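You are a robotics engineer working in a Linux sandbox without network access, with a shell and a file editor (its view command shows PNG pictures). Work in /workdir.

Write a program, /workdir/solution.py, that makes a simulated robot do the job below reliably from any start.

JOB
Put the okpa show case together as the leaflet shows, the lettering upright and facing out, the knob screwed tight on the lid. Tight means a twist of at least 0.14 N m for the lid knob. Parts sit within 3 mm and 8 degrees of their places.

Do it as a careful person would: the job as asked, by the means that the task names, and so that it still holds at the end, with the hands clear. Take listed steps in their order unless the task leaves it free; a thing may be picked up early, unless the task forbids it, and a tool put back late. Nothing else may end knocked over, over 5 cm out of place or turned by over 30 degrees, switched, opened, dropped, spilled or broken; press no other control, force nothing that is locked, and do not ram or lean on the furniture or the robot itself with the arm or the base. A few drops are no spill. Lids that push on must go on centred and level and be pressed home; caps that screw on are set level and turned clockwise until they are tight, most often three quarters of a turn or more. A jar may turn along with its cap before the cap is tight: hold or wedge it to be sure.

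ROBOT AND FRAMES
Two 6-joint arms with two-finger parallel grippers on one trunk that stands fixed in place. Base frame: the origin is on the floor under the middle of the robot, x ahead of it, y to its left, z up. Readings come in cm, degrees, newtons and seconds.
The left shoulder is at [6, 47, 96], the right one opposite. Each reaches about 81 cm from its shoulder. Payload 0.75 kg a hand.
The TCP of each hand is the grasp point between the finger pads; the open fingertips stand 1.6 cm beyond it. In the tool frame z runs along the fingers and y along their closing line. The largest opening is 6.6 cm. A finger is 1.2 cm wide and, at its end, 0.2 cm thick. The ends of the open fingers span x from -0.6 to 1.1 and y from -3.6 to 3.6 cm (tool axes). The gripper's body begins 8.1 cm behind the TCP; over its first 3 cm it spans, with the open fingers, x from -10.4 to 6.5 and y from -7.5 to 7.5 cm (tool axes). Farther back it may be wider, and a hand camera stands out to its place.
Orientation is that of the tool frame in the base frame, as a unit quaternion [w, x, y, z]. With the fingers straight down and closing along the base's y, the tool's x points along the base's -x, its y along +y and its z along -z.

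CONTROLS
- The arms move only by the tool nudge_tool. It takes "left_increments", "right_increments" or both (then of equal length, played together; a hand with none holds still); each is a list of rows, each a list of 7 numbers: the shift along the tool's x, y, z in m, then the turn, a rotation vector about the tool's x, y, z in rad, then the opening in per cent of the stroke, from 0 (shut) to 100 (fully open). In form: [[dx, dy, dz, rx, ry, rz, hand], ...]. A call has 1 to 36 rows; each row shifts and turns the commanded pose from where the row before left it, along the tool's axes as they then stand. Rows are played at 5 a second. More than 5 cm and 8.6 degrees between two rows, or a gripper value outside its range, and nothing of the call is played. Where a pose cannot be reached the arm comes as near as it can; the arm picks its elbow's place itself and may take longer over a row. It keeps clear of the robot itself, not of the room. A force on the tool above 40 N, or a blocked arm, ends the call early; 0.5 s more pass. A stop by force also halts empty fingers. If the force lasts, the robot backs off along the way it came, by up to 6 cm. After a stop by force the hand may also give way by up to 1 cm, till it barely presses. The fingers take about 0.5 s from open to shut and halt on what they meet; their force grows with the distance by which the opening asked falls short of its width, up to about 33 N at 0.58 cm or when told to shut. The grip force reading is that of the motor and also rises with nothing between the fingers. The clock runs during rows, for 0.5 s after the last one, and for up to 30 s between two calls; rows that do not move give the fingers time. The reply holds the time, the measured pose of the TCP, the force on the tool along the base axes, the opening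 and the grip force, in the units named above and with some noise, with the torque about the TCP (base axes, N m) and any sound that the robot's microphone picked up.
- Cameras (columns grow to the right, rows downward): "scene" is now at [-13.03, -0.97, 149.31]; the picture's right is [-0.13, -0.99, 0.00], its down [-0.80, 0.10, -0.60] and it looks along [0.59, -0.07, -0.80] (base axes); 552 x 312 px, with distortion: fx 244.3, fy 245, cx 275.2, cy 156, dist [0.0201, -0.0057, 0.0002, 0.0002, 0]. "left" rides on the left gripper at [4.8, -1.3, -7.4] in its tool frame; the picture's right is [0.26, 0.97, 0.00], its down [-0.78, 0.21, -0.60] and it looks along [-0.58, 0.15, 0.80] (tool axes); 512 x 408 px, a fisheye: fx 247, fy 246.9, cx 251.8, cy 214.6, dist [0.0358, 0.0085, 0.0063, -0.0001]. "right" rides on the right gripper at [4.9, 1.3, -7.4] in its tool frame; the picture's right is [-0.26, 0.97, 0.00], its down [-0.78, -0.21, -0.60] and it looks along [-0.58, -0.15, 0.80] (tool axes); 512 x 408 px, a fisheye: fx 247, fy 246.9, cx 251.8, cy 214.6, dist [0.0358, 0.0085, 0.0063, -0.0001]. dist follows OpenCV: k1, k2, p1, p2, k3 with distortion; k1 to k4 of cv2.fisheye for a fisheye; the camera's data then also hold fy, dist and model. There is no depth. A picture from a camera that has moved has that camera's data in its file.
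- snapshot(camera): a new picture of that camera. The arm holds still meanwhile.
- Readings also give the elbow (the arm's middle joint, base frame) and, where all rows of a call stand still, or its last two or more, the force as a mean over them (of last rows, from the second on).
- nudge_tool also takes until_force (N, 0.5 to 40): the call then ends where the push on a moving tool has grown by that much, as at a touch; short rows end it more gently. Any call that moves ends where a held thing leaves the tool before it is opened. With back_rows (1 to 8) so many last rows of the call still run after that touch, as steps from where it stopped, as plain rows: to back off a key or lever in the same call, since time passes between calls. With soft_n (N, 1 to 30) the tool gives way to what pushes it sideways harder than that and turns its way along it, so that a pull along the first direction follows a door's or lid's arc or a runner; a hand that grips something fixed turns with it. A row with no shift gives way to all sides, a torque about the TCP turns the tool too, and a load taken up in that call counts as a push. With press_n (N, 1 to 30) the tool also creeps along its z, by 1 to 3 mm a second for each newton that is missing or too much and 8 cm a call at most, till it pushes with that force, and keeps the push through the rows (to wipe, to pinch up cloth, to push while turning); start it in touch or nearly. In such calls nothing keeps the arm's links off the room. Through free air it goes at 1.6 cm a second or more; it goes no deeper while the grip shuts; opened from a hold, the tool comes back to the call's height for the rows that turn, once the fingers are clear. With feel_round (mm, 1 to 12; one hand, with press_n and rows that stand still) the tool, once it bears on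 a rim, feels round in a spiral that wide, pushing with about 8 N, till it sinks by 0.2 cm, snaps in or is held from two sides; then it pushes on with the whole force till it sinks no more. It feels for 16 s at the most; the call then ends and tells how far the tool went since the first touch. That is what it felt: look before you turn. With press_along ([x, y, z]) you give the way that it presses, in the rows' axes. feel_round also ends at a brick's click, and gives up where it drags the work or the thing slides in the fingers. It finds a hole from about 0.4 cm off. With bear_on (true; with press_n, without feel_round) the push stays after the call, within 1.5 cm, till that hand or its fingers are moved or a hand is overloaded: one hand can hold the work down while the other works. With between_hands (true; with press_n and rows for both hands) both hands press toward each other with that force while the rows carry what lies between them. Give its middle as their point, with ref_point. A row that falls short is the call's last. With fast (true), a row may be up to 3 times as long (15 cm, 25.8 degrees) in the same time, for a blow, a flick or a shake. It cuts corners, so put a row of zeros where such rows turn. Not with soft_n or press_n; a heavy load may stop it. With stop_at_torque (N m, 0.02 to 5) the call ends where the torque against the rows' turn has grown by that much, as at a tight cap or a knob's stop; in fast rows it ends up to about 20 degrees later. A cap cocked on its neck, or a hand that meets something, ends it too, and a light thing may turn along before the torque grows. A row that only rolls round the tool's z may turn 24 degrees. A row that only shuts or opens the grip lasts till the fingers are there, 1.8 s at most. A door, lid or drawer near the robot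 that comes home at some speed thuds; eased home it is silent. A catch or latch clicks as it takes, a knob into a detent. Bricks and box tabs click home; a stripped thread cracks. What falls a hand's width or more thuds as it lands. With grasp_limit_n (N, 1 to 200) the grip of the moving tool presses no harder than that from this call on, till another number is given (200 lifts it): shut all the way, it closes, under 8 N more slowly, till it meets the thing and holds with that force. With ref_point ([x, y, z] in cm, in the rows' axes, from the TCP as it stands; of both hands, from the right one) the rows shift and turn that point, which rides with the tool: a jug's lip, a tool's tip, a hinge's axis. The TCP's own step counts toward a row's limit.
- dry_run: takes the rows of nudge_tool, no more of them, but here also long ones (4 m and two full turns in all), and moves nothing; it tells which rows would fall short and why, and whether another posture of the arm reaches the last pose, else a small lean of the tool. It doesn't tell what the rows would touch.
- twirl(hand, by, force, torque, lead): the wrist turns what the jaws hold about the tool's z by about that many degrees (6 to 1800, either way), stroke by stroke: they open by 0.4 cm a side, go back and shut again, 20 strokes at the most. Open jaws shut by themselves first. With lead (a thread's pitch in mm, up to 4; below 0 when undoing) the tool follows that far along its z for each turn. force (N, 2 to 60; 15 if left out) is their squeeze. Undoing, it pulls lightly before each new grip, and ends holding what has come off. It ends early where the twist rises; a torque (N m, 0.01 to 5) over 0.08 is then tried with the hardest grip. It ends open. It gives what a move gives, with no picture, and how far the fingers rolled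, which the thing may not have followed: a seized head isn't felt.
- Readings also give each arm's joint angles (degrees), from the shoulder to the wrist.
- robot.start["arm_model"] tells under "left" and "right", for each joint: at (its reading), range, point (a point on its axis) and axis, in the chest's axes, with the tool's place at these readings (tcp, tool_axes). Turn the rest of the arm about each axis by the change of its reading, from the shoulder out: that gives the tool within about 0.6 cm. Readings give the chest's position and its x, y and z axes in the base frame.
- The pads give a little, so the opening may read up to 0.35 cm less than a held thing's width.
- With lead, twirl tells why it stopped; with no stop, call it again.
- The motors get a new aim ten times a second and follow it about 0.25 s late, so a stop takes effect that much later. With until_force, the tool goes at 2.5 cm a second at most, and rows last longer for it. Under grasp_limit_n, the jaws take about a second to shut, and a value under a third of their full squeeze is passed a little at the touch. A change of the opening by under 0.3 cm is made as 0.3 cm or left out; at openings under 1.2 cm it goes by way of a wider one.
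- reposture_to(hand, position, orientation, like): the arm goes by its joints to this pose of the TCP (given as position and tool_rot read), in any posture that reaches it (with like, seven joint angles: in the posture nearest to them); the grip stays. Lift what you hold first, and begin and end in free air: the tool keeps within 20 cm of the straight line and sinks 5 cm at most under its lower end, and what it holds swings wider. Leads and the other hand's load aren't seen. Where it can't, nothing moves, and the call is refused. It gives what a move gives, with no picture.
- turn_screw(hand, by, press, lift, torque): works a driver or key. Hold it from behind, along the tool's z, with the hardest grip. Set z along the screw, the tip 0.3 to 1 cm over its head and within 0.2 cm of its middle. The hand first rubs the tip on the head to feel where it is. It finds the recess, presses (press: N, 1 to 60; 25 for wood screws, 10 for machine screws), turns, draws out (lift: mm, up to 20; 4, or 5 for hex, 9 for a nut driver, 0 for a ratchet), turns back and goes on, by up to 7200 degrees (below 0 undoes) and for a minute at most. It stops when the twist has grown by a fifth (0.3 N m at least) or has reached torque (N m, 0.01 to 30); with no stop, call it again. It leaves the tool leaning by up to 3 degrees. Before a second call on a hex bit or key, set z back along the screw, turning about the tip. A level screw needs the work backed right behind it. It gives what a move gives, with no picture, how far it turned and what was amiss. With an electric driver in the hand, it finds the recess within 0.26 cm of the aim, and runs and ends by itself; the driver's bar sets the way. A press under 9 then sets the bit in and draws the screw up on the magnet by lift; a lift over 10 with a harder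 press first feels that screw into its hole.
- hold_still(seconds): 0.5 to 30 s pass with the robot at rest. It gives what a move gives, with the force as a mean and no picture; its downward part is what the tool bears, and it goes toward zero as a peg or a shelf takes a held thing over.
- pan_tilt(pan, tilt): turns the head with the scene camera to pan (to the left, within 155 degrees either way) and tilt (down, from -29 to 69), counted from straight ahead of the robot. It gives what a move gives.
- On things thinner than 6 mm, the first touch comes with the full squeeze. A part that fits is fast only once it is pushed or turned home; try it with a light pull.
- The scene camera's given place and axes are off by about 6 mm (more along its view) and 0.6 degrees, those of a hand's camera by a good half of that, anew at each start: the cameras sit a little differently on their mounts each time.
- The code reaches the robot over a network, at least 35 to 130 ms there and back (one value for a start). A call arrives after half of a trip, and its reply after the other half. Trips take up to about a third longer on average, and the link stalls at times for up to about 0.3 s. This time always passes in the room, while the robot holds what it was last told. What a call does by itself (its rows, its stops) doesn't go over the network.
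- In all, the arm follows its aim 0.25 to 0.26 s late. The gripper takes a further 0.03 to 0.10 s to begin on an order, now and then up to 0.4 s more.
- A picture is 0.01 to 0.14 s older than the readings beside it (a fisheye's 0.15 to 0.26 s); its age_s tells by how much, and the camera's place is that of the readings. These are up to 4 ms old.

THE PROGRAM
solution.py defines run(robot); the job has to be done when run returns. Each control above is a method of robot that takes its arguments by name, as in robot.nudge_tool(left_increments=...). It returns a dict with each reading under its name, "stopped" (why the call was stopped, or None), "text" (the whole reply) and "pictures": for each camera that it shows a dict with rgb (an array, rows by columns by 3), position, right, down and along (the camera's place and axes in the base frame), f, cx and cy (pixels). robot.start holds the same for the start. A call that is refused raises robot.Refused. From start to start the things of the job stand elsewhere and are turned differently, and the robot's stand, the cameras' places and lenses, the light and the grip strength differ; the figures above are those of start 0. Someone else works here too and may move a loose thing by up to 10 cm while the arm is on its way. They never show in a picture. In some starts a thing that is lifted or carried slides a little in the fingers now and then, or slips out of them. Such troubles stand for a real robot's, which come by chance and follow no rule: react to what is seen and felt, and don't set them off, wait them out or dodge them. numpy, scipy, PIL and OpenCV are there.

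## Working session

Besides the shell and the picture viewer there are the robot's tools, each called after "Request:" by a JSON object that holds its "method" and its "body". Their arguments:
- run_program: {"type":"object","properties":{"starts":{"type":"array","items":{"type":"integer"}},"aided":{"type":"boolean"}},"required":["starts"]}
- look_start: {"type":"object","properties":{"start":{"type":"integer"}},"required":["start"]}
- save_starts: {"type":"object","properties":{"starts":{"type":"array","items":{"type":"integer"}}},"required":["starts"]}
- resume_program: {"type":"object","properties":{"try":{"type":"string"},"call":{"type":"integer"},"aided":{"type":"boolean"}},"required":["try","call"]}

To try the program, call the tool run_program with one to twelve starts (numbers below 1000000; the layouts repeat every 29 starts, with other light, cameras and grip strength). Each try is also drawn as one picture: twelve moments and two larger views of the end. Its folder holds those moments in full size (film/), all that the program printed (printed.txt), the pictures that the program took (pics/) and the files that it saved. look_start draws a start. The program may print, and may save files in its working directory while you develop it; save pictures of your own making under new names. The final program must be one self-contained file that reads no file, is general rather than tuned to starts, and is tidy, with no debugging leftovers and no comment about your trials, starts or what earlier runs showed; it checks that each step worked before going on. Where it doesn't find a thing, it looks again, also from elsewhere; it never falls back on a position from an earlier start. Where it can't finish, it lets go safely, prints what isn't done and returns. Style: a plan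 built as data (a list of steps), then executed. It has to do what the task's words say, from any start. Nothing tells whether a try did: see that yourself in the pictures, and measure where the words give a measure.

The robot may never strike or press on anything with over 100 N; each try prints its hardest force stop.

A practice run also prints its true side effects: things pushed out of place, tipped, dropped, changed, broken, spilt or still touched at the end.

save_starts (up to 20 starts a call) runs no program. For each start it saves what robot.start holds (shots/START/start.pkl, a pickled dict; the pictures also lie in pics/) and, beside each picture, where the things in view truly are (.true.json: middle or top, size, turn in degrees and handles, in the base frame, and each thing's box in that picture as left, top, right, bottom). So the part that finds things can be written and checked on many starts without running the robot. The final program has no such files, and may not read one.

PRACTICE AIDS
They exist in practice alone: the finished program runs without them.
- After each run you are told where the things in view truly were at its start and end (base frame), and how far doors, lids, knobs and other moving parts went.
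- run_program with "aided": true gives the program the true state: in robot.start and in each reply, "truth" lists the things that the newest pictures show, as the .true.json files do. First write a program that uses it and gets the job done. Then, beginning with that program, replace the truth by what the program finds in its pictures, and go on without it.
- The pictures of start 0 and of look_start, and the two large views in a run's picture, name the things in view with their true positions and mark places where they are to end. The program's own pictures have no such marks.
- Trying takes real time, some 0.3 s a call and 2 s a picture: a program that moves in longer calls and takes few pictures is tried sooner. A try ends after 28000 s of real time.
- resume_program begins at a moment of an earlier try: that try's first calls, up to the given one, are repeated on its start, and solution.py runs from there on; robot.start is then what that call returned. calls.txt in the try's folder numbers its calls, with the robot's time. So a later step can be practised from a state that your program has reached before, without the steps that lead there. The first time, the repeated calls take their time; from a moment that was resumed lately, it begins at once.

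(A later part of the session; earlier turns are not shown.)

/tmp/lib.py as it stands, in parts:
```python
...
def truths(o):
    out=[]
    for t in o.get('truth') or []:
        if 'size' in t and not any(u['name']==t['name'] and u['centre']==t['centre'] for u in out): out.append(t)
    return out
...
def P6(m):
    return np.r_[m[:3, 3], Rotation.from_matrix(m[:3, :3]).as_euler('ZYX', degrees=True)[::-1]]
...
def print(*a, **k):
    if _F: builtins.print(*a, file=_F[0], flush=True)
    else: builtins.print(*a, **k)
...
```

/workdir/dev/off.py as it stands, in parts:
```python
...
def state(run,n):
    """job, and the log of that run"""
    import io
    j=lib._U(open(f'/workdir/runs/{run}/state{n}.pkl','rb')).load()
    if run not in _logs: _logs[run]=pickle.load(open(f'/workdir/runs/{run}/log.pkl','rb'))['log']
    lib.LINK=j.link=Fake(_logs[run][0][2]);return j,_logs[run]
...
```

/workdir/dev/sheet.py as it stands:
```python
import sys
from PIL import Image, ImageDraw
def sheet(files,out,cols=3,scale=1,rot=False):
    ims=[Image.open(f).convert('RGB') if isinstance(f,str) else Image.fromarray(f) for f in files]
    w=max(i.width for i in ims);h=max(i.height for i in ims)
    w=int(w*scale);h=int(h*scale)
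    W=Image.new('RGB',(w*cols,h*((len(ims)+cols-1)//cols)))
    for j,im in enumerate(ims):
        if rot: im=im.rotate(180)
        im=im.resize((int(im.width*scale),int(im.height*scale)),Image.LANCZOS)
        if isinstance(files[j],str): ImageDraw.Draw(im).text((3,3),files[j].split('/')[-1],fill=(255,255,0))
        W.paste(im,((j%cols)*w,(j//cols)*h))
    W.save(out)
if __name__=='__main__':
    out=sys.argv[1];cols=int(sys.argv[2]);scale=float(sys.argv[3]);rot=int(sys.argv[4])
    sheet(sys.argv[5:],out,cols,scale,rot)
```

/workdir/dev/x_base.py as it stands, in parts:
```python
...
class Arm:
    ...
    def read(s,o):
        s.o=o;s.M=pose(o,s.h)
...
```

Request:
{"method": "run_program", "body": {"starts": [113,114,115,116,117,118,119,120,121,122,123,124], "aided": true}}

```text
start 113: the program ran to its end; ended at 977 s after 555 calls; force stops 0; side effects: none; picture: runs/043_start113/film.png
truly, at the start (base frame, cm): show case plinth middle [50.5, 9.4, 75.3], turned -103.0 degrees; corner post middle [62.3, 50.7, 82.6], turned 89.0 degrees; corner post middle [62.2, 44.7, 82.6], turned -91.0 degrees; corner post middle [62.2, 38.7, 82.6], turned 179.0 degrees; corner post middle [62.1, 32.7, 82.6], turned -1.0 degrees; top frame middle [44.2, 40.3, 75.8], turned -91.0 degrees; lettered pane middle [51.8, -24.8, 81.2], turned -81.0 degrees; short pane middle [55.5, -24.2, 81.2], turned -81.0 degrees; short pane middle [59.1, -23.6, 81.2], turned -81.0 degrees; long plain pane middle [62.8, -23.1, 81.2], turned -81.0 degrees; show case lid middle [40.6, -26.6, 76.8], turned -81.0 degrees; lid knob middle [44.2, 39.8, 76.1], turned 89.0 degrees; pane board middle [48.3, -25.4, 75.5], turned -81.0 degrees; post board middle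 [49.7, 40.3, 75.3], turned -91.0 degrees
truly, at the end (base frame, cm): show case plinth middle [37.8, 6.6, 75.3], turned -90.0 degrees; corner post middle [29.9, 18.2, 82.3], turned -91.0 degrees; corner post middle [45.8, -4.9, 82.3], turned 90.0 degrees; corner post middle [29.7, -4.8, 82.3], turned 0.0 degrees; top frame middle [37.9, 6.6, 90.2], turned 90.0 degrees; lettered pane middle [29.8, 6.7, 82.9], turned -91.0 degrees; short pane middle [37.8, -4.9, 82.9], turned 179.0 degrees; show case lid middle [37.9, 6.5, 92.3], turned 89.0 degrees; lid knob middle [37.9, 6.5, 94.3], turned 179.0 degrees; post board middle [49.7, 40.3, 75.3], turned -91.0 degrees; pane board middle [47.7, -25.7, 75.5], turned -82.0 degrees

start 114: the program ran to its end; ended at 1007 s after 556 calls; force stops 0; side effects: none; picture: runs/043_start114/film.png
truly, at the start (base frame, cm): show case plinth middle [49.7, -0.3, 75.3], turned -23.0 degrees; corner post middle [59.2, 41.2, 82.6], turned 91.0 degrees; corner post middle [59.3, 35.2, 82.6], turned -89.0 degrees; corner post middle [59.4, 29.2, 82.6], turned -179.0 degrees; corner post middle [59.5, 23.2, 82.6], turned 1.0 degrees; top frame middle [41.4, 30.5, 75.8], turned -89.0 degrees; lettered pane middle [50.7, -32.4, 81.2], turned -83.0 degrees; short pane middle [54.4, -32.0, 81.2], turned -83.0 degrees; short pane middle [58.0, -31.5, 81.2], turned -83.0 degrees; long plain pane middle [61.7, -31.0, 81.2], turned -83.0 degrees; show case lid middle [39.4, -33.9, 76.8], turned -83.0 degrees; lid knob middle [41.4, 30.0, 76.1], turned 91.0 degrees; yellow t-shirt middle [65.0, 59.4, 77.5], its own corners (two of the hem, then the upper outer ends) [[64.5, 51.4, 74.2], [62.7, 58.9, 74.1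], [74.8, 61.1, 74.1], [57.7, 53.4, 74.3]], the middle of its top edge [70.2, 68.6, 74.2], 17% lying open; pane board middle [47.1, -32.9, 75.5], turned -83.0 degrees
truly, at the end (base frame, cm): show case plinth middle [41.4, 4.3, 75.3], turned -5.0 degrees; corner post middle [53.5, 11.4, 82.3], turned 174.0 degrees; corner post middle [29.2, -2.7, 82.3], turned -5.0 degrees; corner post middle [30.5, 13.3, 82.3], turned -95.0 degrees; top frame middle [41.3, 4.4, 90.2], turned -5.0 degrees; lettered pane middle [40.6, -3.6, 82.9], turned -5.0 degrees; short pane middle [29.9, 5.3, 82.9], turned -95.0 degrees; long plain pane middle [42.0, 12.3, 82.9], turned -5.0 degrees; show case lid middle [41.2, 4.4, 92.3], turned 175.0 degrees; lid knob middle [41.2, 4.4, 94.3], turned -101.0 degrees; pane board middle [46.9, -32.9, 75.5], turned -83.0 degrees; post board middle [46.9, 30.5, 75.3], turned -89.0 degrees
446 set the knob on the st - the arm stopped on its way: stopped in row 13 (left hand): the held th

start 115: the program ran to its end; ended at 1053 s after 591 calls; force stops 0; side effects: none; picture: runs/043_start115/film.png
truly, at the start (base frame, cm): show case plinth middle [43.6, -4.2, 75.3], turned 14.0 degrees; corner post middle [55.2, 36.9, 82.6], turned 95.0 degrees; corner post middle [55.7, 30.9, 82.6], turned -85.0 degrees; corner post middle [56.2, 24.9, 82.6], turned -175.0 degrees; corner post middle [56.7, 18.9, 82.6], turned 5.0 degrees; top frame middle [38.2, 24.9, 75.8], turned -85.0 degrees; lettered pane middle [46.7, -36.6, 81.2], turned -91.0 degrees; short pane middle [50.4, -36.6, 81.2], turned -91.0 degrees; short pane middle [54.1, -36.7, 81.2], turned -91.0 degrees; long plain pane middle [57.8, -36.7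, 81.2], turned -91.0 degrees; show case lid middle [33.9, -43.2, 76.8], turned 86.0 degrees; lid knob middle [54.7, 12.9, 76.1], turned -23.0 degrees; pane board middle [43.1, -36.6, 75.5], turned -91.0 degrees; yellow t-shirt middle [60.0, 54.4, 77.5], its own corners (two of the hem, then the upper outer ends) [[59.5, 46.4, 74.2], [57.7, 53.9, 74.1], [69.8, 56.1, 74.1], [52.7, 48.4, 74.3]], the middle of its top edge [65.2, 63.6, 74.2], 17% lying open
truly, at the end (base frame, cm): show case plinth middle [38.3, -6.5, 75.3], turned 7.0 degrees; corner post middle [27.8, -15.7, 82.3], turned 6.0 degrees; corner post middle [48.8, 2.8, 82.3], turned -173.0 degrees; corner post middle [26.0, 0.2, 82.3], turned -84.0 degrees; top frame middle [38.4, -6.4, 90.2], turned -174.0 degrees; lettered pane middle [39.2, -14.4, 82.9], turned 6.0 degrees; short pane middle [26.8, -7.7, 82.9], turned -84.0 degrees; long plain pane middle [37.5, 1.5, 82.9], turned -174.0 degrees; show case lid middle [38.4, -6.4, 92.3], turned 6.0 degrees; lid knob middle [38.4, -6.4, 94.3], turned -19.0 degrees; pane board middle [43.1, -36.6, 75.5], turned -91.0 degrees; post board middle [43.6, 25.4, 75.3], turned -85.0 degrees; yellow t-shirt middle [60.0, 54.4, 77.5], its own corners (two of the hem, then the upper outer ends) [[59.5, 46.4, 74.2], [57.7, 53.9, 74.1], [69.8, 56.1, 74.1], [52.7, 48.4, 74.3]], the middle of its top edge [65.2, 63.6, 74.2], 17% lying open
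392 set the top frame on t - the top frame is not where it was

start 116: the program ran to its end; ended at 960 s after 548 calls; force stops 0; side effects: none; picture: runs/043_start116/film.png
truly, at the start (base frame, cm): show case plinth middle [51.9, 1.2, 75.3], turned -93.0 degrees; corner post middle [61.4, 41.8, 82.6], turned 87.0 degrees; corner post middle [61.1, 35.9, 82.6], turned -93.0 degrees; corner post middle [60.7, 29.9, 82.6], turned 177.0 degrees; corner post middle [60.3, 23.9, 82.6], turned -3.0 degrees; top frame middle [42.8, 32.4, 75.8], turned -93.0 degrees; lettered pane middle [51.7, -29.9, 81.2], turned -83.0 degrees; short pane middle [55.4, -29.5, 81.2], turned -83.0 degrees; short pane middle [59.1, -29.0, 81.2], turned -83.0 degrees; long plain pane middle [62.7, -28.6, 81.2], turned -83.0 degrees; show case lid middle [40.4, -31.3, 76.8], turned -83.0 degrees; lid knob middle [56.7, 19.9, 76.1], turned -6.0 degrees; pane board middle [48.1, -30.3, 75.5], turned -83.0 degrees; yellow t-shirt middle [65.0, 59.4, 77.5], its own corners (two of the hem, then the upper outer ends) [[64.5, 51.3, 74.2], [62.7, 58.9, 74.1], [74.8, 61.0, 74.1], [57.7, 53.3, 74.3]], the middle of its top edge [70.3, 68.6, 74.2], 17% lying open
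truly, at the end (base frame, cm): show case plinth middle [38.5, 3.7, 75.3], turned -91.0 degrees; corner post middle [30.2, -7.6, 82.3], turned -2.0 degrees; corner post middle [30.8, 15.4, 82.3], turned -92.0 degrees; top frame middle [38.5, 3.7, 90.2], turned 88.0 degrees; lettered pane middle [30.5, 4.0, 82.9], turned -92.0 degrees; short pane middle [38.1, -7.8, 82.9], turned -2.0 degrees; show case lid middle [38.5, 3.7, 92.3], turned -92.0 degrees; lid knob middle [38.5, 3.7, 94.3], turned -28.0 degrees; pane board middle [48.0, -30.4, 75.5], turned -83.0 degrees; post board middle [48.3, 32.1, 75.3], turned -93.0 degrees
299 slide in the plain lon - the plain pane is wedged between the posts

start 117: the program ran to its end; ended at 974 s after 535 calls; force stops 0; side effects: none; picture: runs/043_start117/film.png
truly, at the start (base frame, cm): show case plinth middle [39.5, -6.9, 75.3], turned -180.0 degrees; corner post middle [55.3, 31.5, 82.6], turned 85.0 degrees; corner post middle [54.8, 25.5, 82.6], turned -95.0 degrees; corner post middle [54.2, 19.5, 82.6], turned 175.0 degrees; corner post middle [53.7, 13.6, 82.6], turned -5.0 degrees; top frame middle [36.5, 22.7, 75.8], turned -95.0 degrees; lettered pane middle [46.3, -36.5, 81.2], turned -93.0 degrees; short pane middle [50.0, -36.7, 81.2], turned -93.0 degrees; short pane middle [53.7, -36.9, 81.2], turned -93.0 degrees; long plain pane middle [57.4, -37.1, 81.2], turned -93.0 degrees; show case lid middle [34.9, -35.9, 76.8], turned -93.0 degrees; lid knob middle [36.4, 22.2, 76.1], turned 85.0 degrees; post board middle [41.9, 22.2, 75.3], turned -95.0 degrees; pane board middle [42.7, -36.3, 75.5], turned -93.0 degrees; show case leaflet middle [76.4, 2.1, 87.3], turned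 -75.0 degrees
truly, at the end (base frame, cm): show case plinth middle [36.9, -6.9, 75.3], turned 179.0 degrees; corner post middle [25.3, -14.7, 82.4], turned -2.0 degrees; corner post middle [48.6, 0.9, 82.3], turned 179.0 degrees; corner post middle [25.6, 1.3, 82.3], turned -91.0 degrees; top frame middle [37.0, -6.8, 90.2], turned -1.0 degrees; lettered pane middle [36.7, -14.9, 82.9], turned -2.0 degrees; short pane middle [25.5, -6.6, 82.9], turned -91.0 degrees; long plain pane middle [37.1, 1.1, 82.9], turned 179.0 degrees; show case lid middle [37.0, -6.8, 92.3], turned -1.0 degrees; lid knob middle [37.0, -6.8, 94.3], turned 111.0 degrees; pane board middle [42.7, -36.3, 75.5], turned -93.0 degrees; post board middle [41.9, 22.2, 75.3], turned -95.0 degrees; yellow t-shirt middle [60.0, 54.4, 77.5], its own corners (two of the hem, then the upper outer ends) [[59.5, 46.3, 74.2], [57.7, 53.9, 74.1], [69.8, 56.0, 74.1], [52.7, 48.3, 74.3]], the middle of its top edge [65.3, 63.6, 74.2], 17% lying open
359 set the top frame on t - the top frame is not where it was

start 118: the program ran to its end; ended at 871 s after 466 calls; force stops 0; side effects: none; picture: runs/043_start118/film.png
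truly, at the start (base frame, cm): show case plinth middle [37.9, 4.2, 75.3], turned 85.0 degrees; corner post middle [56.8, 45.1, 82.6], turned 91.0 degrees; corner post middle [56.9, 39.1, 82.6], turned -89.0 degrees; corner post middle [57.1, 33.1, 82.6], turned -179.0 degrees; corner post middle [57.2, 27.1, 82.6], turned 1.0 degrees; top frame middle [39.0, 34.1, 75.8], turned -89.0 degrees; lettered pane middle [46.1, -25.5, 81.2], turned -90.0 degrees; short pane middle [49.8, -25.5, 81.2], turned -90.0 degrees; short pane middle [53.5, -25.5, 81.2], turned -90.0 degrees; long plain pane middle [57.2, -25.5, 81.2], turned -90.0 degrees; show case lid middle [34.7, -25.5, 76.8], turned -90.0 degrees; lid knob middle [52.9, 31.9, 76.1], turned -90.0 degrees; pane board middle [42.5, -25.5, 75.5], turned -90.0 degrees; post board middle [44.5, 34.3, 75.3], turned -89.0 degrees; show case leaflet middle [72.5, 3.4, 87.3], turned -89.0 degrees
truly, at the end (base frame, cm): show case plinth middle [33.3, 3.4, 75.3], turned 90.0 degrees; corner post middle [41.2, -8.1, 82.3], turned 90.0 degrees; corner post middle [25.3, 15.0, 82.3], turned -90.0 degrees; corner post middle [41.3, 14.9, 82.3], turned 180.0 degrees; corner post middle [25.2, -8.1, 82.3], turned 0.0 degrees; top frame middle [33.3, 3.5, 90.2], turned 90.0 degrees; lettered pane middle [25.2, 3.5, 82.9], turned -90.0 degrees; short pane middle [33.3, 15.0, 82.9], turned 0.0 degrees; short pane middle [33.3, -8.1, 82.9], turned 0.0 degrees; long plain pane middle [41.2, 3.4, 82.9], turned -90.0 degrees; show case lid middle [33.2, 3.6, 92.3], turned 90.0 degrees; lid knob middle [47.2, 22.0, 76.1], turned -120.0 degrees; post board middle [44.5, 34.3, 75.3], turned -89.0 degrees; pane board middle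 [42.5, -25.5, 75.5], turned -90.0 degrees
240 slide in short pane 2 - the short pane has shifted in the fingers
396 lay the lid in the fra - the lid is not where it was
443 set the knob on the st - the arm stopped on its way: stopped in row 17 (left hand): the held th
450 set the knob on the st - no way to bring the knob to its place
453 set the knob on the st - no way to bring the knob to its place
455 set the knob on the st - no way to bring the knob to its place
457 set the knob on the st - no way to bring the knob to its place
459 set the knob on the st - no way to bring the knob to its place
461 set the knob on the st - no way to bring the knob to its place
463 set the knob on the st - no way to bring the knob to its place
465 set the knob on the st - no way to bring the knob to its place

start 119: the program ran to its end; ended at 924 s after 527 calls; force stops 0; side effects: none; picture: runs/043_start119/film.png
truly, at the start (base frame, cm): show case plinth middle [45.9, -9.6, 75.3], turned -176.0 degrees; corner post middle [55.2, 31.2, 82.6], turned 95.0 degrees; corner post middle [55.8, 25.3, 82.6], turned -85.0 degrees; corner post middle [56.4, 19.3, 82.6], turned -175.0 degrees; corner post middle [56.9, 13.3, 82.6], turned 5.0 degrees; top frame middle [38.3, 19.1, 75.8], turned -85.0 degrees; lettered pane middle [46.2, -37.4, 81.2], turned -94.0 degrees; short pane middle [49.9, -37.7, 81.2], turned -94.0 degrees; short pane middle [53.6, -37.9, 81.2], turned -94.0 degrees; long plain pane middle [57.3, -38.2, 81.2], turned -94.0 degrees; show case lid middle [34.8, -36.5, 76.8], turned -94.0 degrees; lid knob middle [50.8, 32.5, 76.1], turned 2.0 degrees; pane board middle [42.6, -37.1, 75.5], turned -94.0 degrees; yellow t-shirt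 middle [60.0, 49.4, 77.5], its own corners (two of the hem, then the upper outer ends) [[59.5, 41.3, 74.2], [57.7, 48.9, 74.1], [69.8, 51.0, 74.1], [52.7, 43.3, 74.3]], the middle of its top edge [65.3, 58.6, 74.2], 17% lying open; show case leaflet middle [77.3, -14.7, 87.3], turned -90.0 degrees
truly, at the end (base frame, cm): show case plinth middle [36.9, -7.7, 75.3], turned 180.0 degrees; corner post middle [25.3, -15.6, 82.3], turned -1.0 degrees; corner post middle [48.4, 0.2, 82.3], turned 179.0 degrees; corner post middle [25.5, 0.4, 82.3], turned -91.0 degrees; top frame middle [36.9, -7.7, 90.2], turned -1.0 degrees; lettered pane middle [36.9, -15.8, 82.9], turned -1.0 degrees; short pane middle [25.3, -7.6, 82.9], turned -90.0 degrees; long plain pane middle [37.0, 0.3, 82.9], turned 179.0 degrees; show case lid middle [36.9, -7.6, 92.3], turned 179.0 degrees; lid knob middle [36.9, -7.6, 94.3], turned -71.0 degrees; pane board middle [42.6, -37.1, 75.5], turned -94.0 degrees; post board middle [43.8, 19.6, 75.3], turned -85.0 degrees; yellow t-shirt middle [60.0, 49.4, 77.5], its own corners (two of the hem, then the upper outer ends) [[59.5, 41.3, 74.2], [57.7, 48.9, 74.1], [69.8, 51.0, 74.1], [52.7, 43.3, 74.3]], the middle of its top edge [65.3, 58.6, 74.2], 17% lying open
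318 slide in the lettered  - the lettered pane has shifted in the fingers

start 120: the program ran to its end; ended at 1006 s after 548 calls; force stops 0; side effects: none; picture: runs/043_start120/film.png
truly, at the start (base frame, cm): show case plinth middle [48.7, 7.0, 75.3], turned -105.0 degrees; corner post middle [59.1, 49.7, 82.6], turned 86.0 degrees; corner post middle [58.7, 43.7, 82.6], turned -94.0 degrees; corner post middle [58.4, 37.7, 82.6], turned 176.0 degrees; corner post middle [58.0, 31.7, 82.6], turned -4.0 degrees; top frame middle [40.5, 40.4, 75.8], turned -94.0 degrees; lettered pane middle [51.9, -26.2, 81.2], turned -86.0 degrees; short pane middle [55.6, -26.0, 81.2], turned -86.0 degrees; short pane middle [59.2, -25.7, 81.2], turned -86.0 degrees; long plain pane middle [62.9, -25.4, 81.2], turned -86.0 degrees; show case lid middle [41.0, -23.7, 76.8], turned 86.0 degrees; lid knob middle [40.5, 39.9, 76.1], turned 86.0 degrees; pane board middle [48.3, -26.5, 75.5], turned -86.0 degrees; post board middle [46.0, 40.0, 75.3], turned -94.0 degrees
truly, at the end (base frame, cm): show case plinth middle [38.4, 5.6, 75.3], turned -93.0 degrees; corner post middle [29.7, -5.5, 82.3], turned -3.0 degrees; corner post middle [31.0, 17.5, 82.3], turned -93.0 degrees; top frame middle [38.4, 5.5, 90.2], turned 87.0 degrees; lettered pane middle [30.4, 6.0, 82.9], turned -93.0 degrees; short pane middle [37.9, -5.9, 82.9], turned -3.0 degrees; show case lid middle [38.5, 5.5, 92.3], turned 87.0 degrees; lid knob middle [38.5, 5.5, 94.3], turned 169.0 degrees; post board middle [46.0, 40.0, 75.3], turned -94.0 degrees; pane board middle [48.3, -26.5, 75.5], turned -86.0 degrees

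start 121: the program ran to its end; ended at 947 s after 543 calls; force stops 0; side effects: none; picture: runs/043_start121/film.png
truly, at the start (base frame, cm): show case plinth middle [44.5, -0.8, 75.3], turned -16.0 degrees; corner post middle [58.2, 40.8, 82.6], turned 90.0 degrees; corner post middle [58.2, 34.8, 82.6], turned -90.0 degrees; corner post middle [58.3, 28.8, 82.6], turned -180.0 degrees; corner post middle [58.3, 22.8, 82.6], turned 0.0 degrees; top frame middle [40.3, 30.1, 75.8], turned -90.0 degrees; lettered pane middle [51.5, -30.3, 81.2], turned -92.0 degrees; short pane middle [55.2, -30.4, 81.2], turned -92.0 degrees; short pane middle [58.9, -30.5, 81.2], turned -92.0 degrees; long plain pane middle [62.6, -30.6, 81.2], turned -92.0 degrees; show case lid middle [38.5, -35.1, 76.8], turned 98.0 degrees; lid knob middle [40.3, 29.6, 76.1], turned 90.0 degrees; pane board middle [47.9, -30.1, 75.5], turned -92.0 degrees; yellow t-shirt middle [65.0, 59.4, 77.5], its own corners (two of the hem, then the upper outer ends) [[64.5, 51.3, 74.2], [62.7, 58.9, 74.1], [74.8, 61.0, 74.1], [57.7, 53.3, 74.3]], the middle of its top edge [70.3, 68.6, 74.2], 17% lying open
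truly, at the end (base frame, cm): show case plinth middle [40.9, 4.7, 75.3], turned -3.0 degrees; corner post middle [29.0, -2.7, 82.3], turned -3.0 degrees; corner post middle [52.8, 12.1, 82.3], turned 176.0 degrees; corner post middle [29.8, 13.3, 82.3], turned -93.0 degrees; top frame middle [40.8, 4.7, 90.2], turned -3.0 degrees; lettered pane middle [40.4, -3.3, 82.9], turned -3.0 degrees; short pane middle [29.4, 5.4, 82.9], turned -93.0 degrees; long plain pane middle [41.3, 12.7, 82.9], turned -3.0 degrees; show case lid middle [40.8, 4.8, 92.3], turned -4.0 degrees; lid knob middle [40.8, 4.8, 94.3], turned 120.0 degrees; post board middle [45.8, 30.2, 75.3], turned -90.0 degrees; pane board middle [47.9, -30.1, 75.5], turned -92.0 degrees
30 draw the plinth within - the plinth did not follow the fingers

start 122: the program ran to its end; ended at 1080 s after 608 calls; force stops 0; side effects: none; picture: runs/043_start122/film.png
truly, at the start (base frame, cm): show case plinth middle [55.2, -4.4, 75.3], turned -92.0 degrees; corner post middle [61.8, 39.2, 82.6], turned 91.0 degrees; corner post middle [61.9, 33.2, 82.6], turned -89.0 degrees; corner post middle [62.0, 27.2, 82.6], turned -179.0 degrees; corner post middle [62.2, 21.2, 82.6], turned 1.0 degrees; top frame middle [44.0, 28.3, 75.8], turned -89.0 degrees; lettered pane middle [51.1, -35.5, 81.2], turned -90.0 degrees; short pane middle [54.8, -35.5, 81.2], turned -90.0 degrees; short pane middle [58.5, -35.5, 81.2], turned -90.0 degrees; long plain pane middle [62.2, -35.5, 81.2], turned -90.0 degrees; show case lid middle [39.3, -42.5, 76.8], turned -102.0 degrees; lid knob middle [44.0, 27.8, 76.1], turned 91.0 degrees; pane board middle [47.5, -35.5, 75.5], turned -90.0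 degrees; yellow t-shirt middle [65.0, 54.4, 77.5], its own corners (two of the hem, then the upper outer ends) [[64.5, 46.3, 74.2], [62.7, 53.9, 74.1], [74.8, 56.0, 74.1], [57.7, 48.3, 74.3]], the middle of its top edge [70.3, 63.6, 74.2], 17% lying open
truly, at the end (base frame, cm): show case plinth middle [38.3, -7.2, 75.3], turned -89.0 degrees; corner post middle [30.5, -18.9, 82.3], turned 1.0 degrees; corner post middle [46.0, 4.4, 82.3], turned -179.0 degrees; corner post middle [30.0, 4.1, 82.3], turned -89.0 degrees; top frame middle [38.3, -7.2, 90.2], turned 91.0 degrees; lettered pane middle [30.2, -7.4, 82.9], turned -89.0 degrees; short pane middle [38.5, -18.8, 82.9], turned 1.0 degrees; show case lid middle [38.3, -7.2, 92.3], turned -90.0 degrees; lid knob middle [38.3, -7.2, 94.3], turned -35.0 degrees; pane board middle [47.5, -35.5, 75.5], turned -90.0 degrees; post board middle [49.5, 28.4, 75.3], turned -89.0 degrees
50 draw the plinth within - the plinth is not where it was
75 draw the plinth within - the plinth is not where it was
158 stand post 2 in the pl - the post has shifted in the fingers

start 123: the program ran to its end; ended at 960 s after 532 calls; force stops 0; side effects: none; picture: runs/043_start123/film.png
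truly, at the start (base frame, cm): show case plinth middle [51.7, 2.3, 75.3], turned 178.0 degrees; corner post middle [59.0, 42.6, 82.6], turned 98.0 degrees; corner post middle [59.8, 36.6, 82.6], turned -82.0 degrees; corner post middle [60.6, 30.7, 82.6], turned -172.0 degrees; corner post middle [61.4, 24.7, 82.6], turned 8.0 degrees; top frame middle [42.5, 29.7, 75.8], turned -82.0 degrees; lettered pane middle [50.6, -31.1, 81.2], turned -89.0 degrees; short pane middle [54.3, -31.1, 81.2], turned -89.0 degrees; short pane middle [58.0, -31.0, 81.2], turned -89.0 degrees; long plain pane middle [61.7, -31.0, 81.2], turned -89.0 degrees; show case lid middle [40.5, -33.4, 76.8], turned 96.0 degrees; lid knob middle [42.6, 29.2, 76.1], turned 98.0 degrees; yellow t-shirt middle [65.0, 59.4, 77.5], its own corners (two of the hem, then the upper outer ends) [[64.5, 51.3, 74.2], [62.7, 58.9, 74.1], [74.8, 61.0, 74.1], [57.7, 53.3, 74.3]], the middle of its top edge [70.3, 68.6, 74.2], 17% lying open
truly, at the end (base frame, cm): show case plinth middle [42.1, -5.2, 75.3], turned 179.0 degrees; corner post middle [53.8, 2.6, 82.3], turned 178.0 degrees; corner post middle [30.8, 3.0, 82.3], turned -91.0 degrees; corner post middle [53.4, -13.5, 82.3], turned 89.0 degrees; corner post middle [30.4, -13.0, 82.3], turned -2.0 degrees; top frame middle [42.1, -5.2, 90.2], turned -1.0 degrees; lettered pane middle [41.9, -13.3, 82.9], turned -1.0 degrees; short pane middle [30.6, -5.1, 82.9], turned -91.0 degrees; long plain pane middle [42.3, 2.8, 82.9], turned 178.0 degrees; show case lid middle [42.0, -5.2, 92.3], turned 178.0 degrees; lid knob middle [42.0, -5.2, 94.3], turned 24.0 degrees; pane board middle [47.0, -31.2, 75.5], turned -89.0 degrees; post board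 middle [48.0, 30.5, 75.3], turned -82.0 degrees

start 124: the program ran to its end; ended at 1249 s after 815 calls; force stops 0; side effects: none; picture: runs/043_start124/film.png
truly, at the start (base frame, cm): show case plinth middle [49.1, -4.5, 75.3], turned 180.0 degrees; corner post middle [61.0, 36.7, 82.6], turned 88.0 degrees; corner post middle [60.7, 30.7, 82.6], turned -92.0 degrees; corner post middle [60.5, 24.7, 82.6], turned 178.0 degrees; corner post middle [60.2, 18.7, 82.6], turned -2.0 degrees; top frame middle [42.3, 30.1, 75.8], turned -105.0 degrees; lettered pane middle [50.7, -36.3, 81.2], turned -93.0 degrees; short pane middle [54.4, -36.5, 81.2], turned -93.0 degrees; short pane middle [58.1, -36.7, 81.2], turned -93.0 degrees; long plain pane middle [61.8, -36.9, 81.2], turned -93.0 degrees; show case lid middle [39.3, -35.7, 76.8], turned -93.0 degrees; lid knob middle [64.5, 12.6, 75.8], turned -129.0 degrees; pane board middle [47.1, -36.1, 75.5], turned -93.0 degrees; yellow t-shirt middle [65.0, 54.4, 77.5], its own corners (two of the hem, then the upper outer ends) [[64.5, 46.3, 74.2], [62.7, 53.9, 74.1], [74.8, 56.0, 74.1], [57.7, 48.3, 74.3]], the middle of its top edge [70.3, 63.6, 74.2], 17% lying open
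truly, at the end (base frame, cm): show case plinth middle [42.1, -8.5, 75.3], turned 180.0 degrees; corner post middle [30.5, -16.5, 82.3], turned -1.0 degrees; corner post middle [53.5, -16.7, 82.3], turned 89.0 degrees; corner post middle [53.6, -0.6, 82.3], turned -180.0 degrees; corner post middle [30.6, -0.4, 82.3], turned -90.0 degrees; top frame middle [42.0, -8.5, 90.2], turned 0.0 degrees; lettered pane middle [41.9, -16.5, 82.9], turned -1.0 degrees; short pane middle [30.5, -8.4, 82.9], turned -91.0 degrees; long plain pane middle [42.1, -0.5, 82.9], turned 179.0 degrees; show case lid middle [42.1, -8.4, 92.3], turned -1.0 degrees; lid knob middle [42.1, -8.4, 94.3], turned -163.0 degrees; pane board middle [47.1, -36.1, 75.5], turned -93.0 degrees; post board middle [48.0, 26.7, 75.3], turned -92.0 degrees
193 stand post 3 in the pl - the post does not go in
265 stand post 3 in the pl - the post does not go in
355 stand post 3 in the pl - the post does not go in
377 stand post 3 in the pl - no way to bring the post to its place
706 set the knob on the st - the knob is not where it was
```

```bash
cd /workdir && sed -n '/DONE.*lay the lid/,/TROUBLE 453/p' runs/043_start118/dev.txt | cut -c1-230 | head -40; echo ======; sed -n '/DONE.*stand post 2/,/TROUBLE 193/p' runs/043_start124/dev.txt | cut -c1-200 | head -60
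```

```text
DONE 427 lay the lid in the frame cpu 170
  truth [{'name': 'show case lid', 'centre': [33.2, 3.6, 92.3], 'yaw': 90.0, 'tilt': 0, 'foot_top_z': [90.4, 94.2]}] [ 33.59   3.87  90.4    0.03  -0.1  -89.92]
   see 432 l plinth 0.44 75 False
   see 432 l lid 0.59 17 False
knob          cost 0.4 seat [0. 0.] | l tilt 30 at [-0.3 -0.1  2.2] c0.4 c0.0 d0
  at grasp [-0.    0.16 -0.01 -0.11  0.32  0.01] [0.11 0.14 0.08 0.61 0.13 1.08]
  in hand moved [ 0.17 -0.02 -0.05 -0.9   0.52 -1.73] [0.03 0.02 0.05 0.86 0.55 1.15] 3.19
  !! 443 nudge_tool stopped in row 17 (left hand): the held thing left the tool; the commanded pose is now the measured one ['heard: thud', 'stopped in row 17 (left hand): the held thing left the tool; the commanded pose is now th
set the knob on the stud: the arm stopped on its way: stopped in row 17 (left hand): the held thing left the tool; the commanded pose is now the measured one
TROUBLE 443 ['set_knob', 'fit', 'carry_out', 'bring', 'travel', 'drive', 'follow']
   wide 448 l plinth same 0.87 [ 0.1   0.22  0.04 -0.12 -0.03  1.06]
   wide 448 l top frame same 1.00 [-0.15 -0.27 -0.01 -0.02  0.03 -0.57]
   see 448 l pane board 0.85 17 False
   see 448 l knob 0.00 0 False
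   wide 450 l top frame same 0.95 [ 0.52 -0.13 -0.01 -0.02  0.18 -0.37]
   see 450 l lid 0.25 9 False
   wide 450 l knob JUMP 0.75 [-2.39  3.99  0.66  0.91 -0.28 -0.16]
set the knob on the stud: no way to bring the knob to its place
TROUBLE 450 ['set_knob', 'fit']
set the knob on the stud: no way to bring the knob to its place
TROUBLE 453 ['set_knob', 'fit']
======
DONE 110 stand post 2 in the plinth cpu 48
  truth [{'name': 'corner post', 'centre': [30.5, -16.5, 82.3], 'yaw': 0.0, 'tilt': 0, 'foot_top_z': [74.6, 90.1]}] [ 30.08 -16.38  74.57  -0.01  -0.04  -0.3 ]
post          cost 1.6 seat [11.5  8. ] | l tilt 50 at [ 0.   0.  10.5] c0.0 c0.0 d0
   wide 117 l post same 0.88 [ 0.18 -0.84 -0.1   0.01 -0.45  1.39]
  at grasp [ 0.02 -0.04  0.11  0.02  0.   -0.25] [0.22 0.14 0.24 0.48 0.32 0.52]
   see 122 l lid 0.54 15 False
  in hand moved [ 0.36  0.    0.01  1.19 -2.33  0.01] [0.08 0.02 0.08 0.35 0.58 0.34] 1.95
  in hand moved [ 0.05 -0.05 -0.12  1.8   2.37  0.52] [0.06 0.02 0.07 0.26 0.14 0.29] 1.95
  in hand moved [-0.02  0.    0.01  0.07 -0.03  0.09] [0.06 0.02 0.07 0.21 0.14 0.28] 1.95
   wide 131 l lid same 0.88 [-0.36  0.22 -0.12 -0.14 -0.06  0.04]
   line [-0.19 -0.26  2.64  0.05 -0.21  0.14]
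   line [ 0.15 -0.04  2.19 -0.38 -0.03 -0.29]
   line [ 0.08 -0.1   2.26 -0.39  0.02 -0.09]
  felt [-0.18  0.09  1.74  0.45 -0.14  0.34] -0.25 [-5.2  3.8  5.2]
  in hand moved [-0.02  0.    0.07 -0.04 -0.8  -0.  ] [0.13 0.02 0.12 0.72 0.23 0.5 ] 1.93
  dip [-0.13 -0.08  1.75 -0.38 -0.15  0.2 ] 0.13 -0.24 [-5.2  3.8  5.2]
  in hand moved [-0.01 -0.01 -0.05 -0.23  0.16  0.69] [0.06 0.02 0.07 0.26 0.14 0.31] 1.93
   line [ 0.03  0.03  2.74  0.01 -0.07 -0.11]
   line [-0.01 -0.05  2.51 -0.13  0.19 -0.13]
  felt [-0.13 -0.01  1.74  0.45 -0.3   0.36] -0.25 [-4.8  3.7  6.1]
  in hand moved [ 0.05 -0.01 -0.02 -0.19 -0.41  0.09] [0.06 0.02 0.07 0.25 0.14 0.28] 1.93
   line [-0.14  0.06  2.96  0.03 -0.04  0.11]
   line [-0.    0.13  2.31  0.07  0.02  0.26]
  felt [-0.24  0.31  1.92  0.65 -0.02  0.29] -0.07 [-5.   3.7  3.8]
  in hand moved [ 0.01 -0.    0.   -0.2  -1.61  0.3 ] [0.06 0.02 0.07 0.21 0.13 0.27] 1.93
   line [ 0.06 -0.12  2.62 -0.36  0.07 -0.1 ]
   line [ 0.08 -0.15  2.49  0.01 -0.08 -0.05]
  felt [-0.05 -0.02  1.76  0.5  -0.04  0.27] -0.23 [-5.4  4.   5.7]
  in hand moved [ 0.02 -0.   -0.01  0.11  0.03  0.05] [0.06 0.02 0.07 0.21 0.13 0.27] 1.93
   line [-0.01 -0.08  2.66  0.01  0.31 -0.21]
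   line [ 0.1  -0.03  2.55  0.08 -0.04  0.04]
  felt [-0.09  0.06  1.76  0.47  0.38  0.33] -0.23 [-1.3  1.9  3.8]
  in hand moved [ 0.06 -0.   -0.01  0.   -0.79 -0.06] [0.06 0.02 0.07 0.24 0.13 0.27] 1.93
   line [-0.16  0.04  2.67 -0.18 -0.13  0.31]
   line [-0.14  0.02  2.62 -0.17 -0.05  0.11]
  felt [-0.17  0.13  1.82  0.77 -0.29  0.02] -0.16 [-2.3  1.   6.2]
  in hand moved [ 0.    0.    0.   -0.15 -0.93  0.15] [0.06 0.02 0.07 0.2  0.13 0.26] 1.93
   line [ 0.08 -0.07  2.49 -0.33 -0.13  0.1 ]
   line [ 0.    0.1   2.51  0.32 -0.14 -0.12]
  felt [-0.17  0.34  2.03  0.95  0.24  0.08] 0.05 [-1.6  2.5  7.3]
stand post 3 in the plinth: the post does not go in
TROUBLE 193 ['fit', 'carry_out', 'insert']
```

```bash
cd /workdir && cat dev/lv.py | head -30; sed -n '/TROUBLE 355/,/DONE.*post 3/p' runs/043_start124/dev.txt | cut -c1-200 | grep -v "in hand\|line" | head -40; python3 dev/lv.py runs/043_start124 4 0.8 -o 128 129 137 139 141 193
```

```text
"""lv.py RUN cols scale [-o] call[:x0,y0,x1,y1] ...  (hand pictures turned by 180)"""
import sys,pickle,cv2,numpy as np; sys.path.insert(0,'/workdir/dev')
from sheet import sheet
import glob
run=sys.argv[1]
if not run.startswith('runs'): run=glob.glob(f'/workdir/runs/{int(run):03d}_*')[0]
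D=pickle.load(open(run+'/log.pkl','rb'));log=D['log']
args=sys.argv[4:];ov='-o' in args;args=[a for a in args if a!='-o']
if not args: print([(i,k['camera'][0]) for i,(n,k,o) in enumerate(log) if n=='snapshot']);sys.exit()
ims=[];sc=float(sys.argv[3])
for a in args:
    i,_,box=a.partition(':');i=int(i);n,k,o=log[i];cam=k['camera'];im=o['pictures'][cam]['rgb'].copy();H,W=im.shape[:2]
    if cam!='scene': im=im[::-1,::-1].copy()
    x0,y0,x1,y1=map(int,box.split(',')) if box else (0,0,W,H)
    s=sc if not box else sc*512/(x1-x0)
    im=cv2.resize(im[y0:y1,x0:x1],None,fx=s,fy=s,interpolation=cv2.INTER_CUBIC if s>1 else cv2.INTER_AREA)
    if ov:
        for m,c,t,uv,f,good in D['seen']:
            if m==i and uv is not None:
                if cam!='scene': uv=np.array([W-1,H-1])-uv
                for u,g in zip((uv-[x0,y0]+.5)*s-.5,f): cv2.circle(im,(int(u[0]+.5),int(u[1]+.5)),1,((0,255,0) if good else (255,255,0)) if g else (255,0,0),-1)
    cv2.putText(im,f'{i}{cam[0]}',(3,14),0,.5,(255,255,0));ims.append(im)
sheet(ims,'/workdir/pics/a.png',int(sys.argv[2]),1)
TROUBLE 355 ['fit', 'carry_out', 'insert']
post          cost 0.0 seat [12.6 -1.5] | l tilt 60 at [ 0.1 -0.5  9.9] c0.0 c0.0 d0
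  felt [ 0.12  0.02  0.9   0.18  0.19 -0.04] -0.90 [-0.5  0.2  1.1]
  dip [ 0.09 -0.    0.91  0.29  0.23  0.07] 0.10 -0.88 [-0.5  0.2  1.1]
  felt [ 0.06  0.01  0.08  0.18  0.4  -0.07] -1.71 [-4.5  0.2  0.4]
  dip [ 0.01 -0.03  0.1   0.23  0.45  0.07] 0.03 -1.69 [-4.5  0.2  0.4]
  down -0.7 [-0.12  0.1   0.06  0.64  0.32  0.29] [-8.   2.8  7.2]
   wide 377 l lid same 0.71 [-0.01  0.03 -0.02 -0.25  0.04 -0.01]
  left 2 [-0.02  0.03  0.05  0.01  0.04 -0.19] [0.03 0.04 0.08 0.23 0.16 0.67]
stand post 3 in the plinth: no way to bring the post to its place
TROUBLE 377 ['fit']
post          cost 1.7 seat [11.5  8. ] | l tilt 50 at [ 0.   0.  12.3] c0.0 c0.0 d0
   see 383 l pane board 0.90 19 False
  at grasp [-0.09 -0.07  0.1   0.06 -0.08 -0.15] [0.14 0.08 0.16 0.35 0.24 0.36]
   see 389 l lid 0.58 18 False
   wide 393 r post same 0.99 [ 0.06  0.41 -0.02  0.17 -0.1  -0.22]
   wide 396 r post JUMP 0.96 [ 0.22  0.38 -0.01  0.16 -0.6  -2.21]
  felt [-0.24  0.39  2.1   1.08  0.33  0.39] 0.12 [-3.4  2.2  4.4]
   wide 405 r plinth same 0.95 [ 0.37  0.18  0.01 -0.27 -0.41  1.11]
  felt [ 0.01 -0.14  1.13 -0.06 -0.2   0.12] -0.86 [0.3 0.1 1.9]
  dip [ 0.11 -0.03  1.11 -0.62 -0.18 -0.05] 0.11 -0.88 [0.3 0.1 1.9]
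  felt [ 0.12 -0.05  0.22 -0.6  -0.07  0.  ] -1.77 [ 0.5 -0.6  0.6]
  dip [ 0.12 -0.06  0.2  -0.6  -0.06 -0.05] 0.12 -1.79 [ 0.5 -0.6  0.6]
  down -0.7 [-0.01  0.34 -0.    0.87 -0.19  0.27] [0.2 0.  6.4]
  left 2 [-0.02 -0.    0.04  0.12  0.18 -0.95] [0.03 0.03 0.02 0.15 0.13 0.78]
DONE 419 stand post 3 in the plinth cpu 120Traceback (most recent call last):
  File "/workdir/dev/lv.py", line 12, in <module>
    i,_,box=a.partition(':');i=int(i);n,k,o=log[i];cam=k['camera'];im=o['pictures'][cam]['rgb'].copy();H,W=im.shape[:2]
                                                       ~^^^^^^^^^^
KeyError: 'camera'
```

View /workdir/pics/a.png

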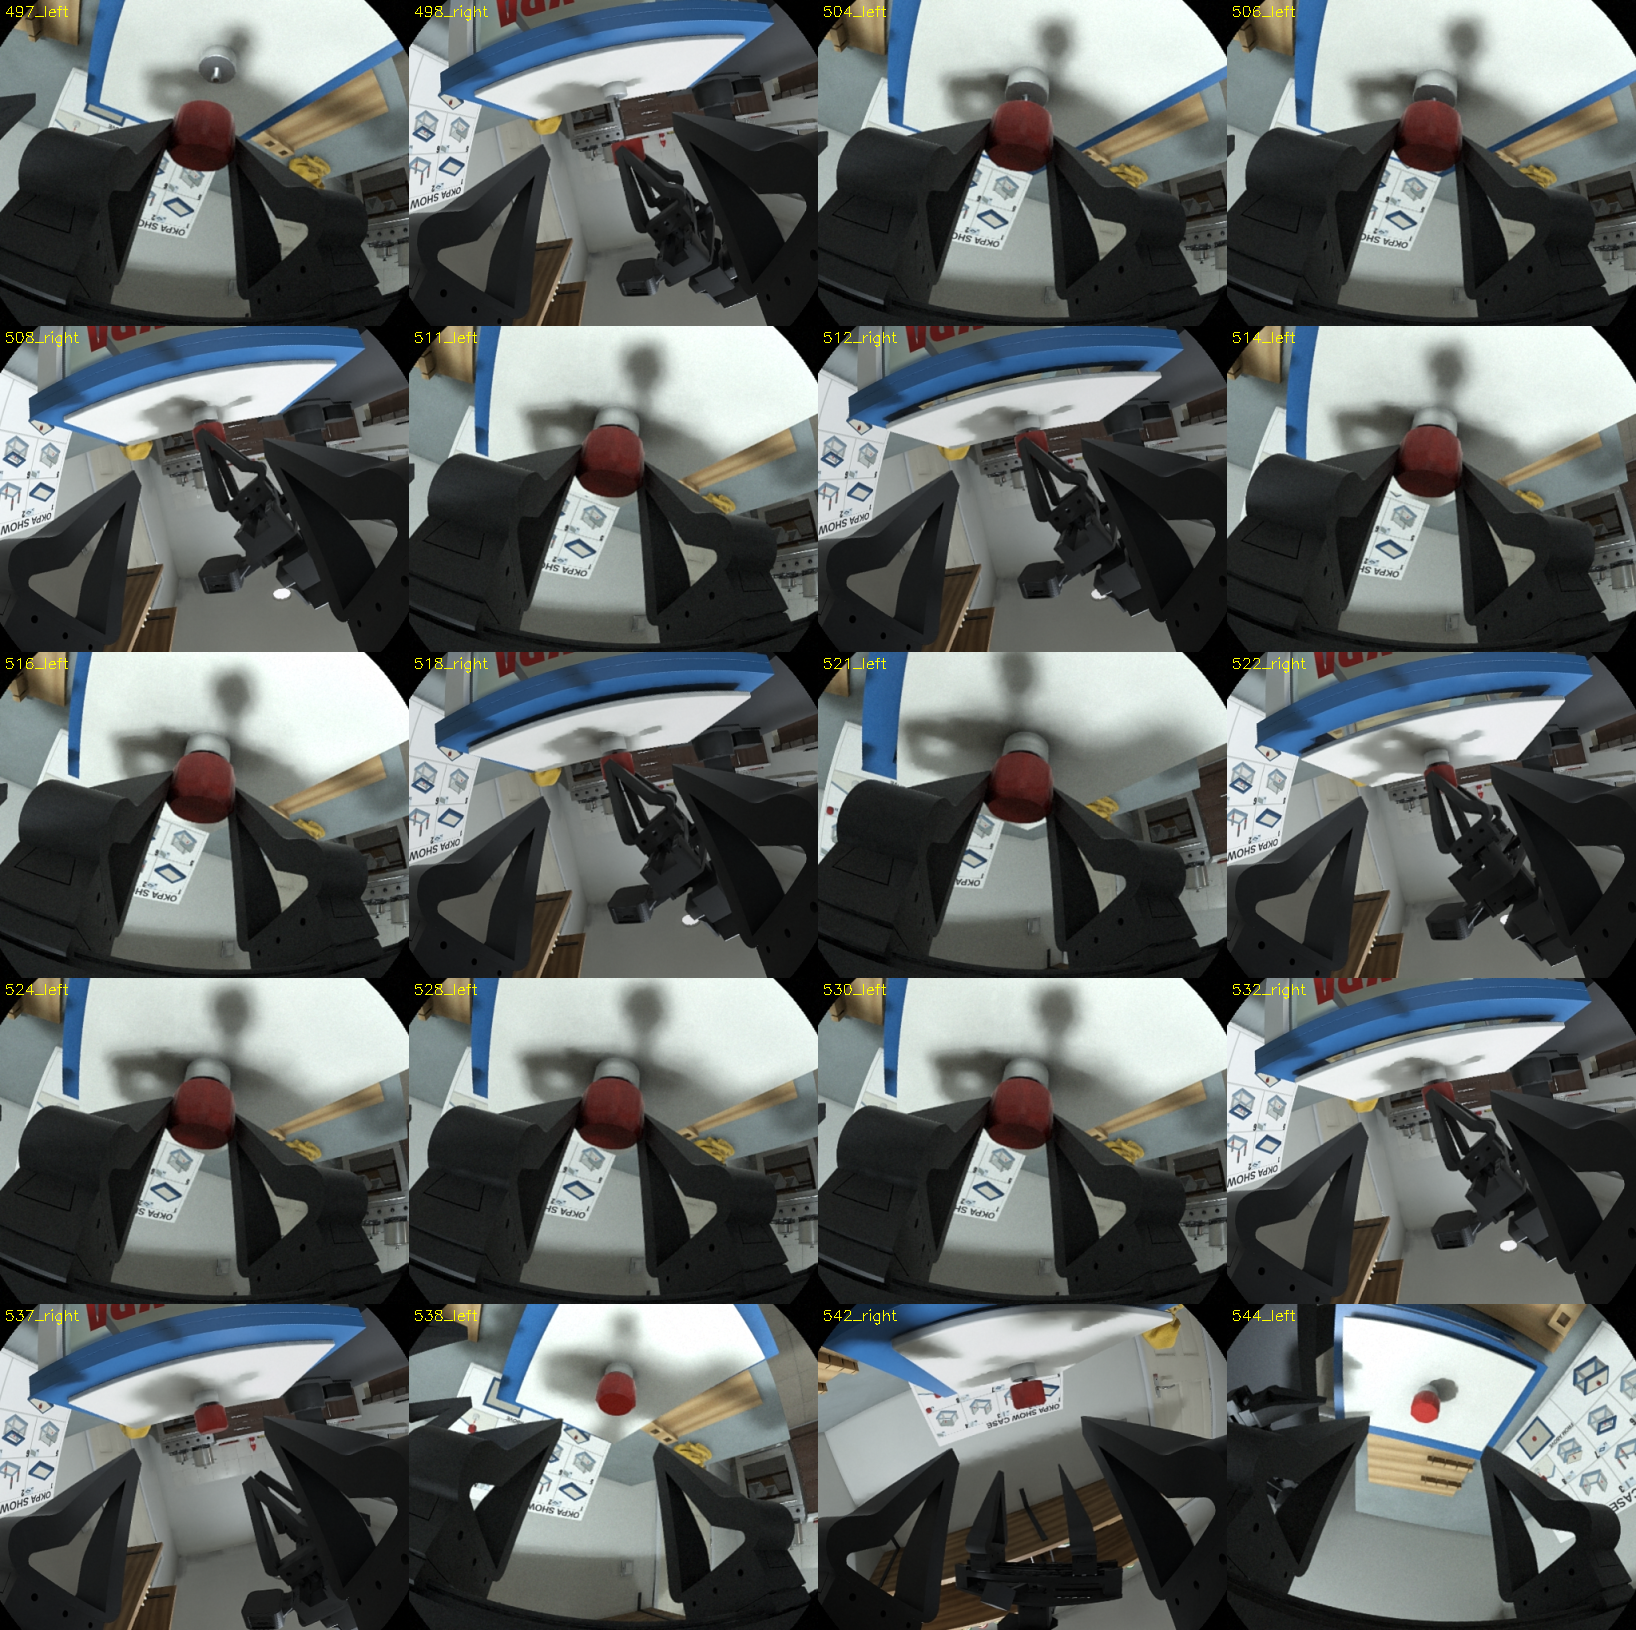

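```bash
cd /workdir && export OMP_NUM_THREADS=1; python3 - <<'EOF'
exec(open('/workdir/dev/off.py').read())
j,log=state('043_start124',193)
print([(i,k['camera'][0]) for i,(n,k,o) in enumerate(log) if n=='snapshot' and 120<i<150])
for i in (139,140,141,193,265,355):
    print(i,[(t['name'][-6:],t['centre'],t['yaw'],t['tilt']) for t in truths(log[i][2]) if 'post' in t['name'] and 'board' not in t['name'] and t['centre'][1]<8 or 'plinth' in t['name']])
print(P6(j.plinth.pose),[P6(p.pose) for p in j.posts if p.held])
j,log=state('043_start118',450)
print(P6(j.knob.pose),P6(j.boards[0].pose),[t for t in truths(log[450][2]) if 'knob' in t['name']])
print([(i,k['camera'][0]) for i,(n,k,o) in enumerate(log) if n=='snapshot' and 436<i<456])
EOF
```

```text
[(122, 'l'), (125, 'l'), (126, 'r'), (128, 'l'), (129, 'r'), (131, 'l'), (133, 'l'), (135, 'l'), (137, 'r'), (140, 'l'), (141, 'r'), (143, 'l'), (145, 'l'), (149, 'l')]
139 [('plinth', [42.0, -8.5, 75.3], 180.0, 0), ('r post', [30.5, -16.5, 82.3], 0.0, 0), ('r post', [53.5, -16.6, 82.3], 90.0, 0), ('r post', [53.6, -0.7, 85.4], 177.0, 1)]
140 [('plinth', [42.0, -8.5, 75.3], 180.0, 0), ('r post', [30.5, -16.5, 82.3], 0.0, 0), ('r post', [53.5, -16.6, 82.3], 90.0, 0), ('r post', [53.6, -0.7, 85.4], 177.0, 1)]
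141 [('plinth', [42.0, -8.5, 75.3], 180.0, 0), ('r post', [30.5, -16.5, 82.3], 0.0, 0), ('r post', [53.5, -16.6, 82.3], 90.0, 0), ('r post', [53.6, -0.7, 85.4], 177.0, 1)]
193 [('plinth', [42.0, -8.5, 75.3], 180.0, 0), ('r post', [30.5, -16.5, 82.3], 0.0, 0), ('r post', [53.5, -16.6, 82.3], 90.0, 0), ('r post', [53.8, -0.8, 85.7], 176.0, 1)]
265 [('plinth', [42.1, -8.5, 75.3], 180.0, 0), ('r post', [30.5, -16.5, 82.3], 0.0, 0), ('r post', [53.5, -16.6, 82.3], 90.0, 0), ('r post', [53.6, -0.6, 85.4], 176.0, 0)]
355 [('plinth', [42.1, -8.5, 75.3], 180.0, 0), ('r post', [30.5, -16.5, 82.3], 0.0, 0), ('r post', [53.5, -16.6, 82.3], 90.0, 0), ('r post', [53.6, -0.6, 85.5], 176.0, 1)]
[41.59 -8.47 73.99 -0.04  0.02 -0.33] [array([ 53.44,  -0.85,  78.05,   0.96,   0.41, 179.85])]
[ 47.12  22.11  74.45   0.03  -0.36 -42.54] [44.6  34.84 73.95 -0.09  0.03  2.01] [{'name': 'lid knob', 'centre': [47.2, 22.0, 76.1], 'size': [3.4, 3.2, 2.4], 'yaw': -120.0, 'tilt': 0, 'foot_top_z': [74.9, 77.3]}]
[(438, 'l'), (442, 'l'), (446, 's'), (448, 'l'), (450, 'l'), (453, 's'), (455, 's')]
```

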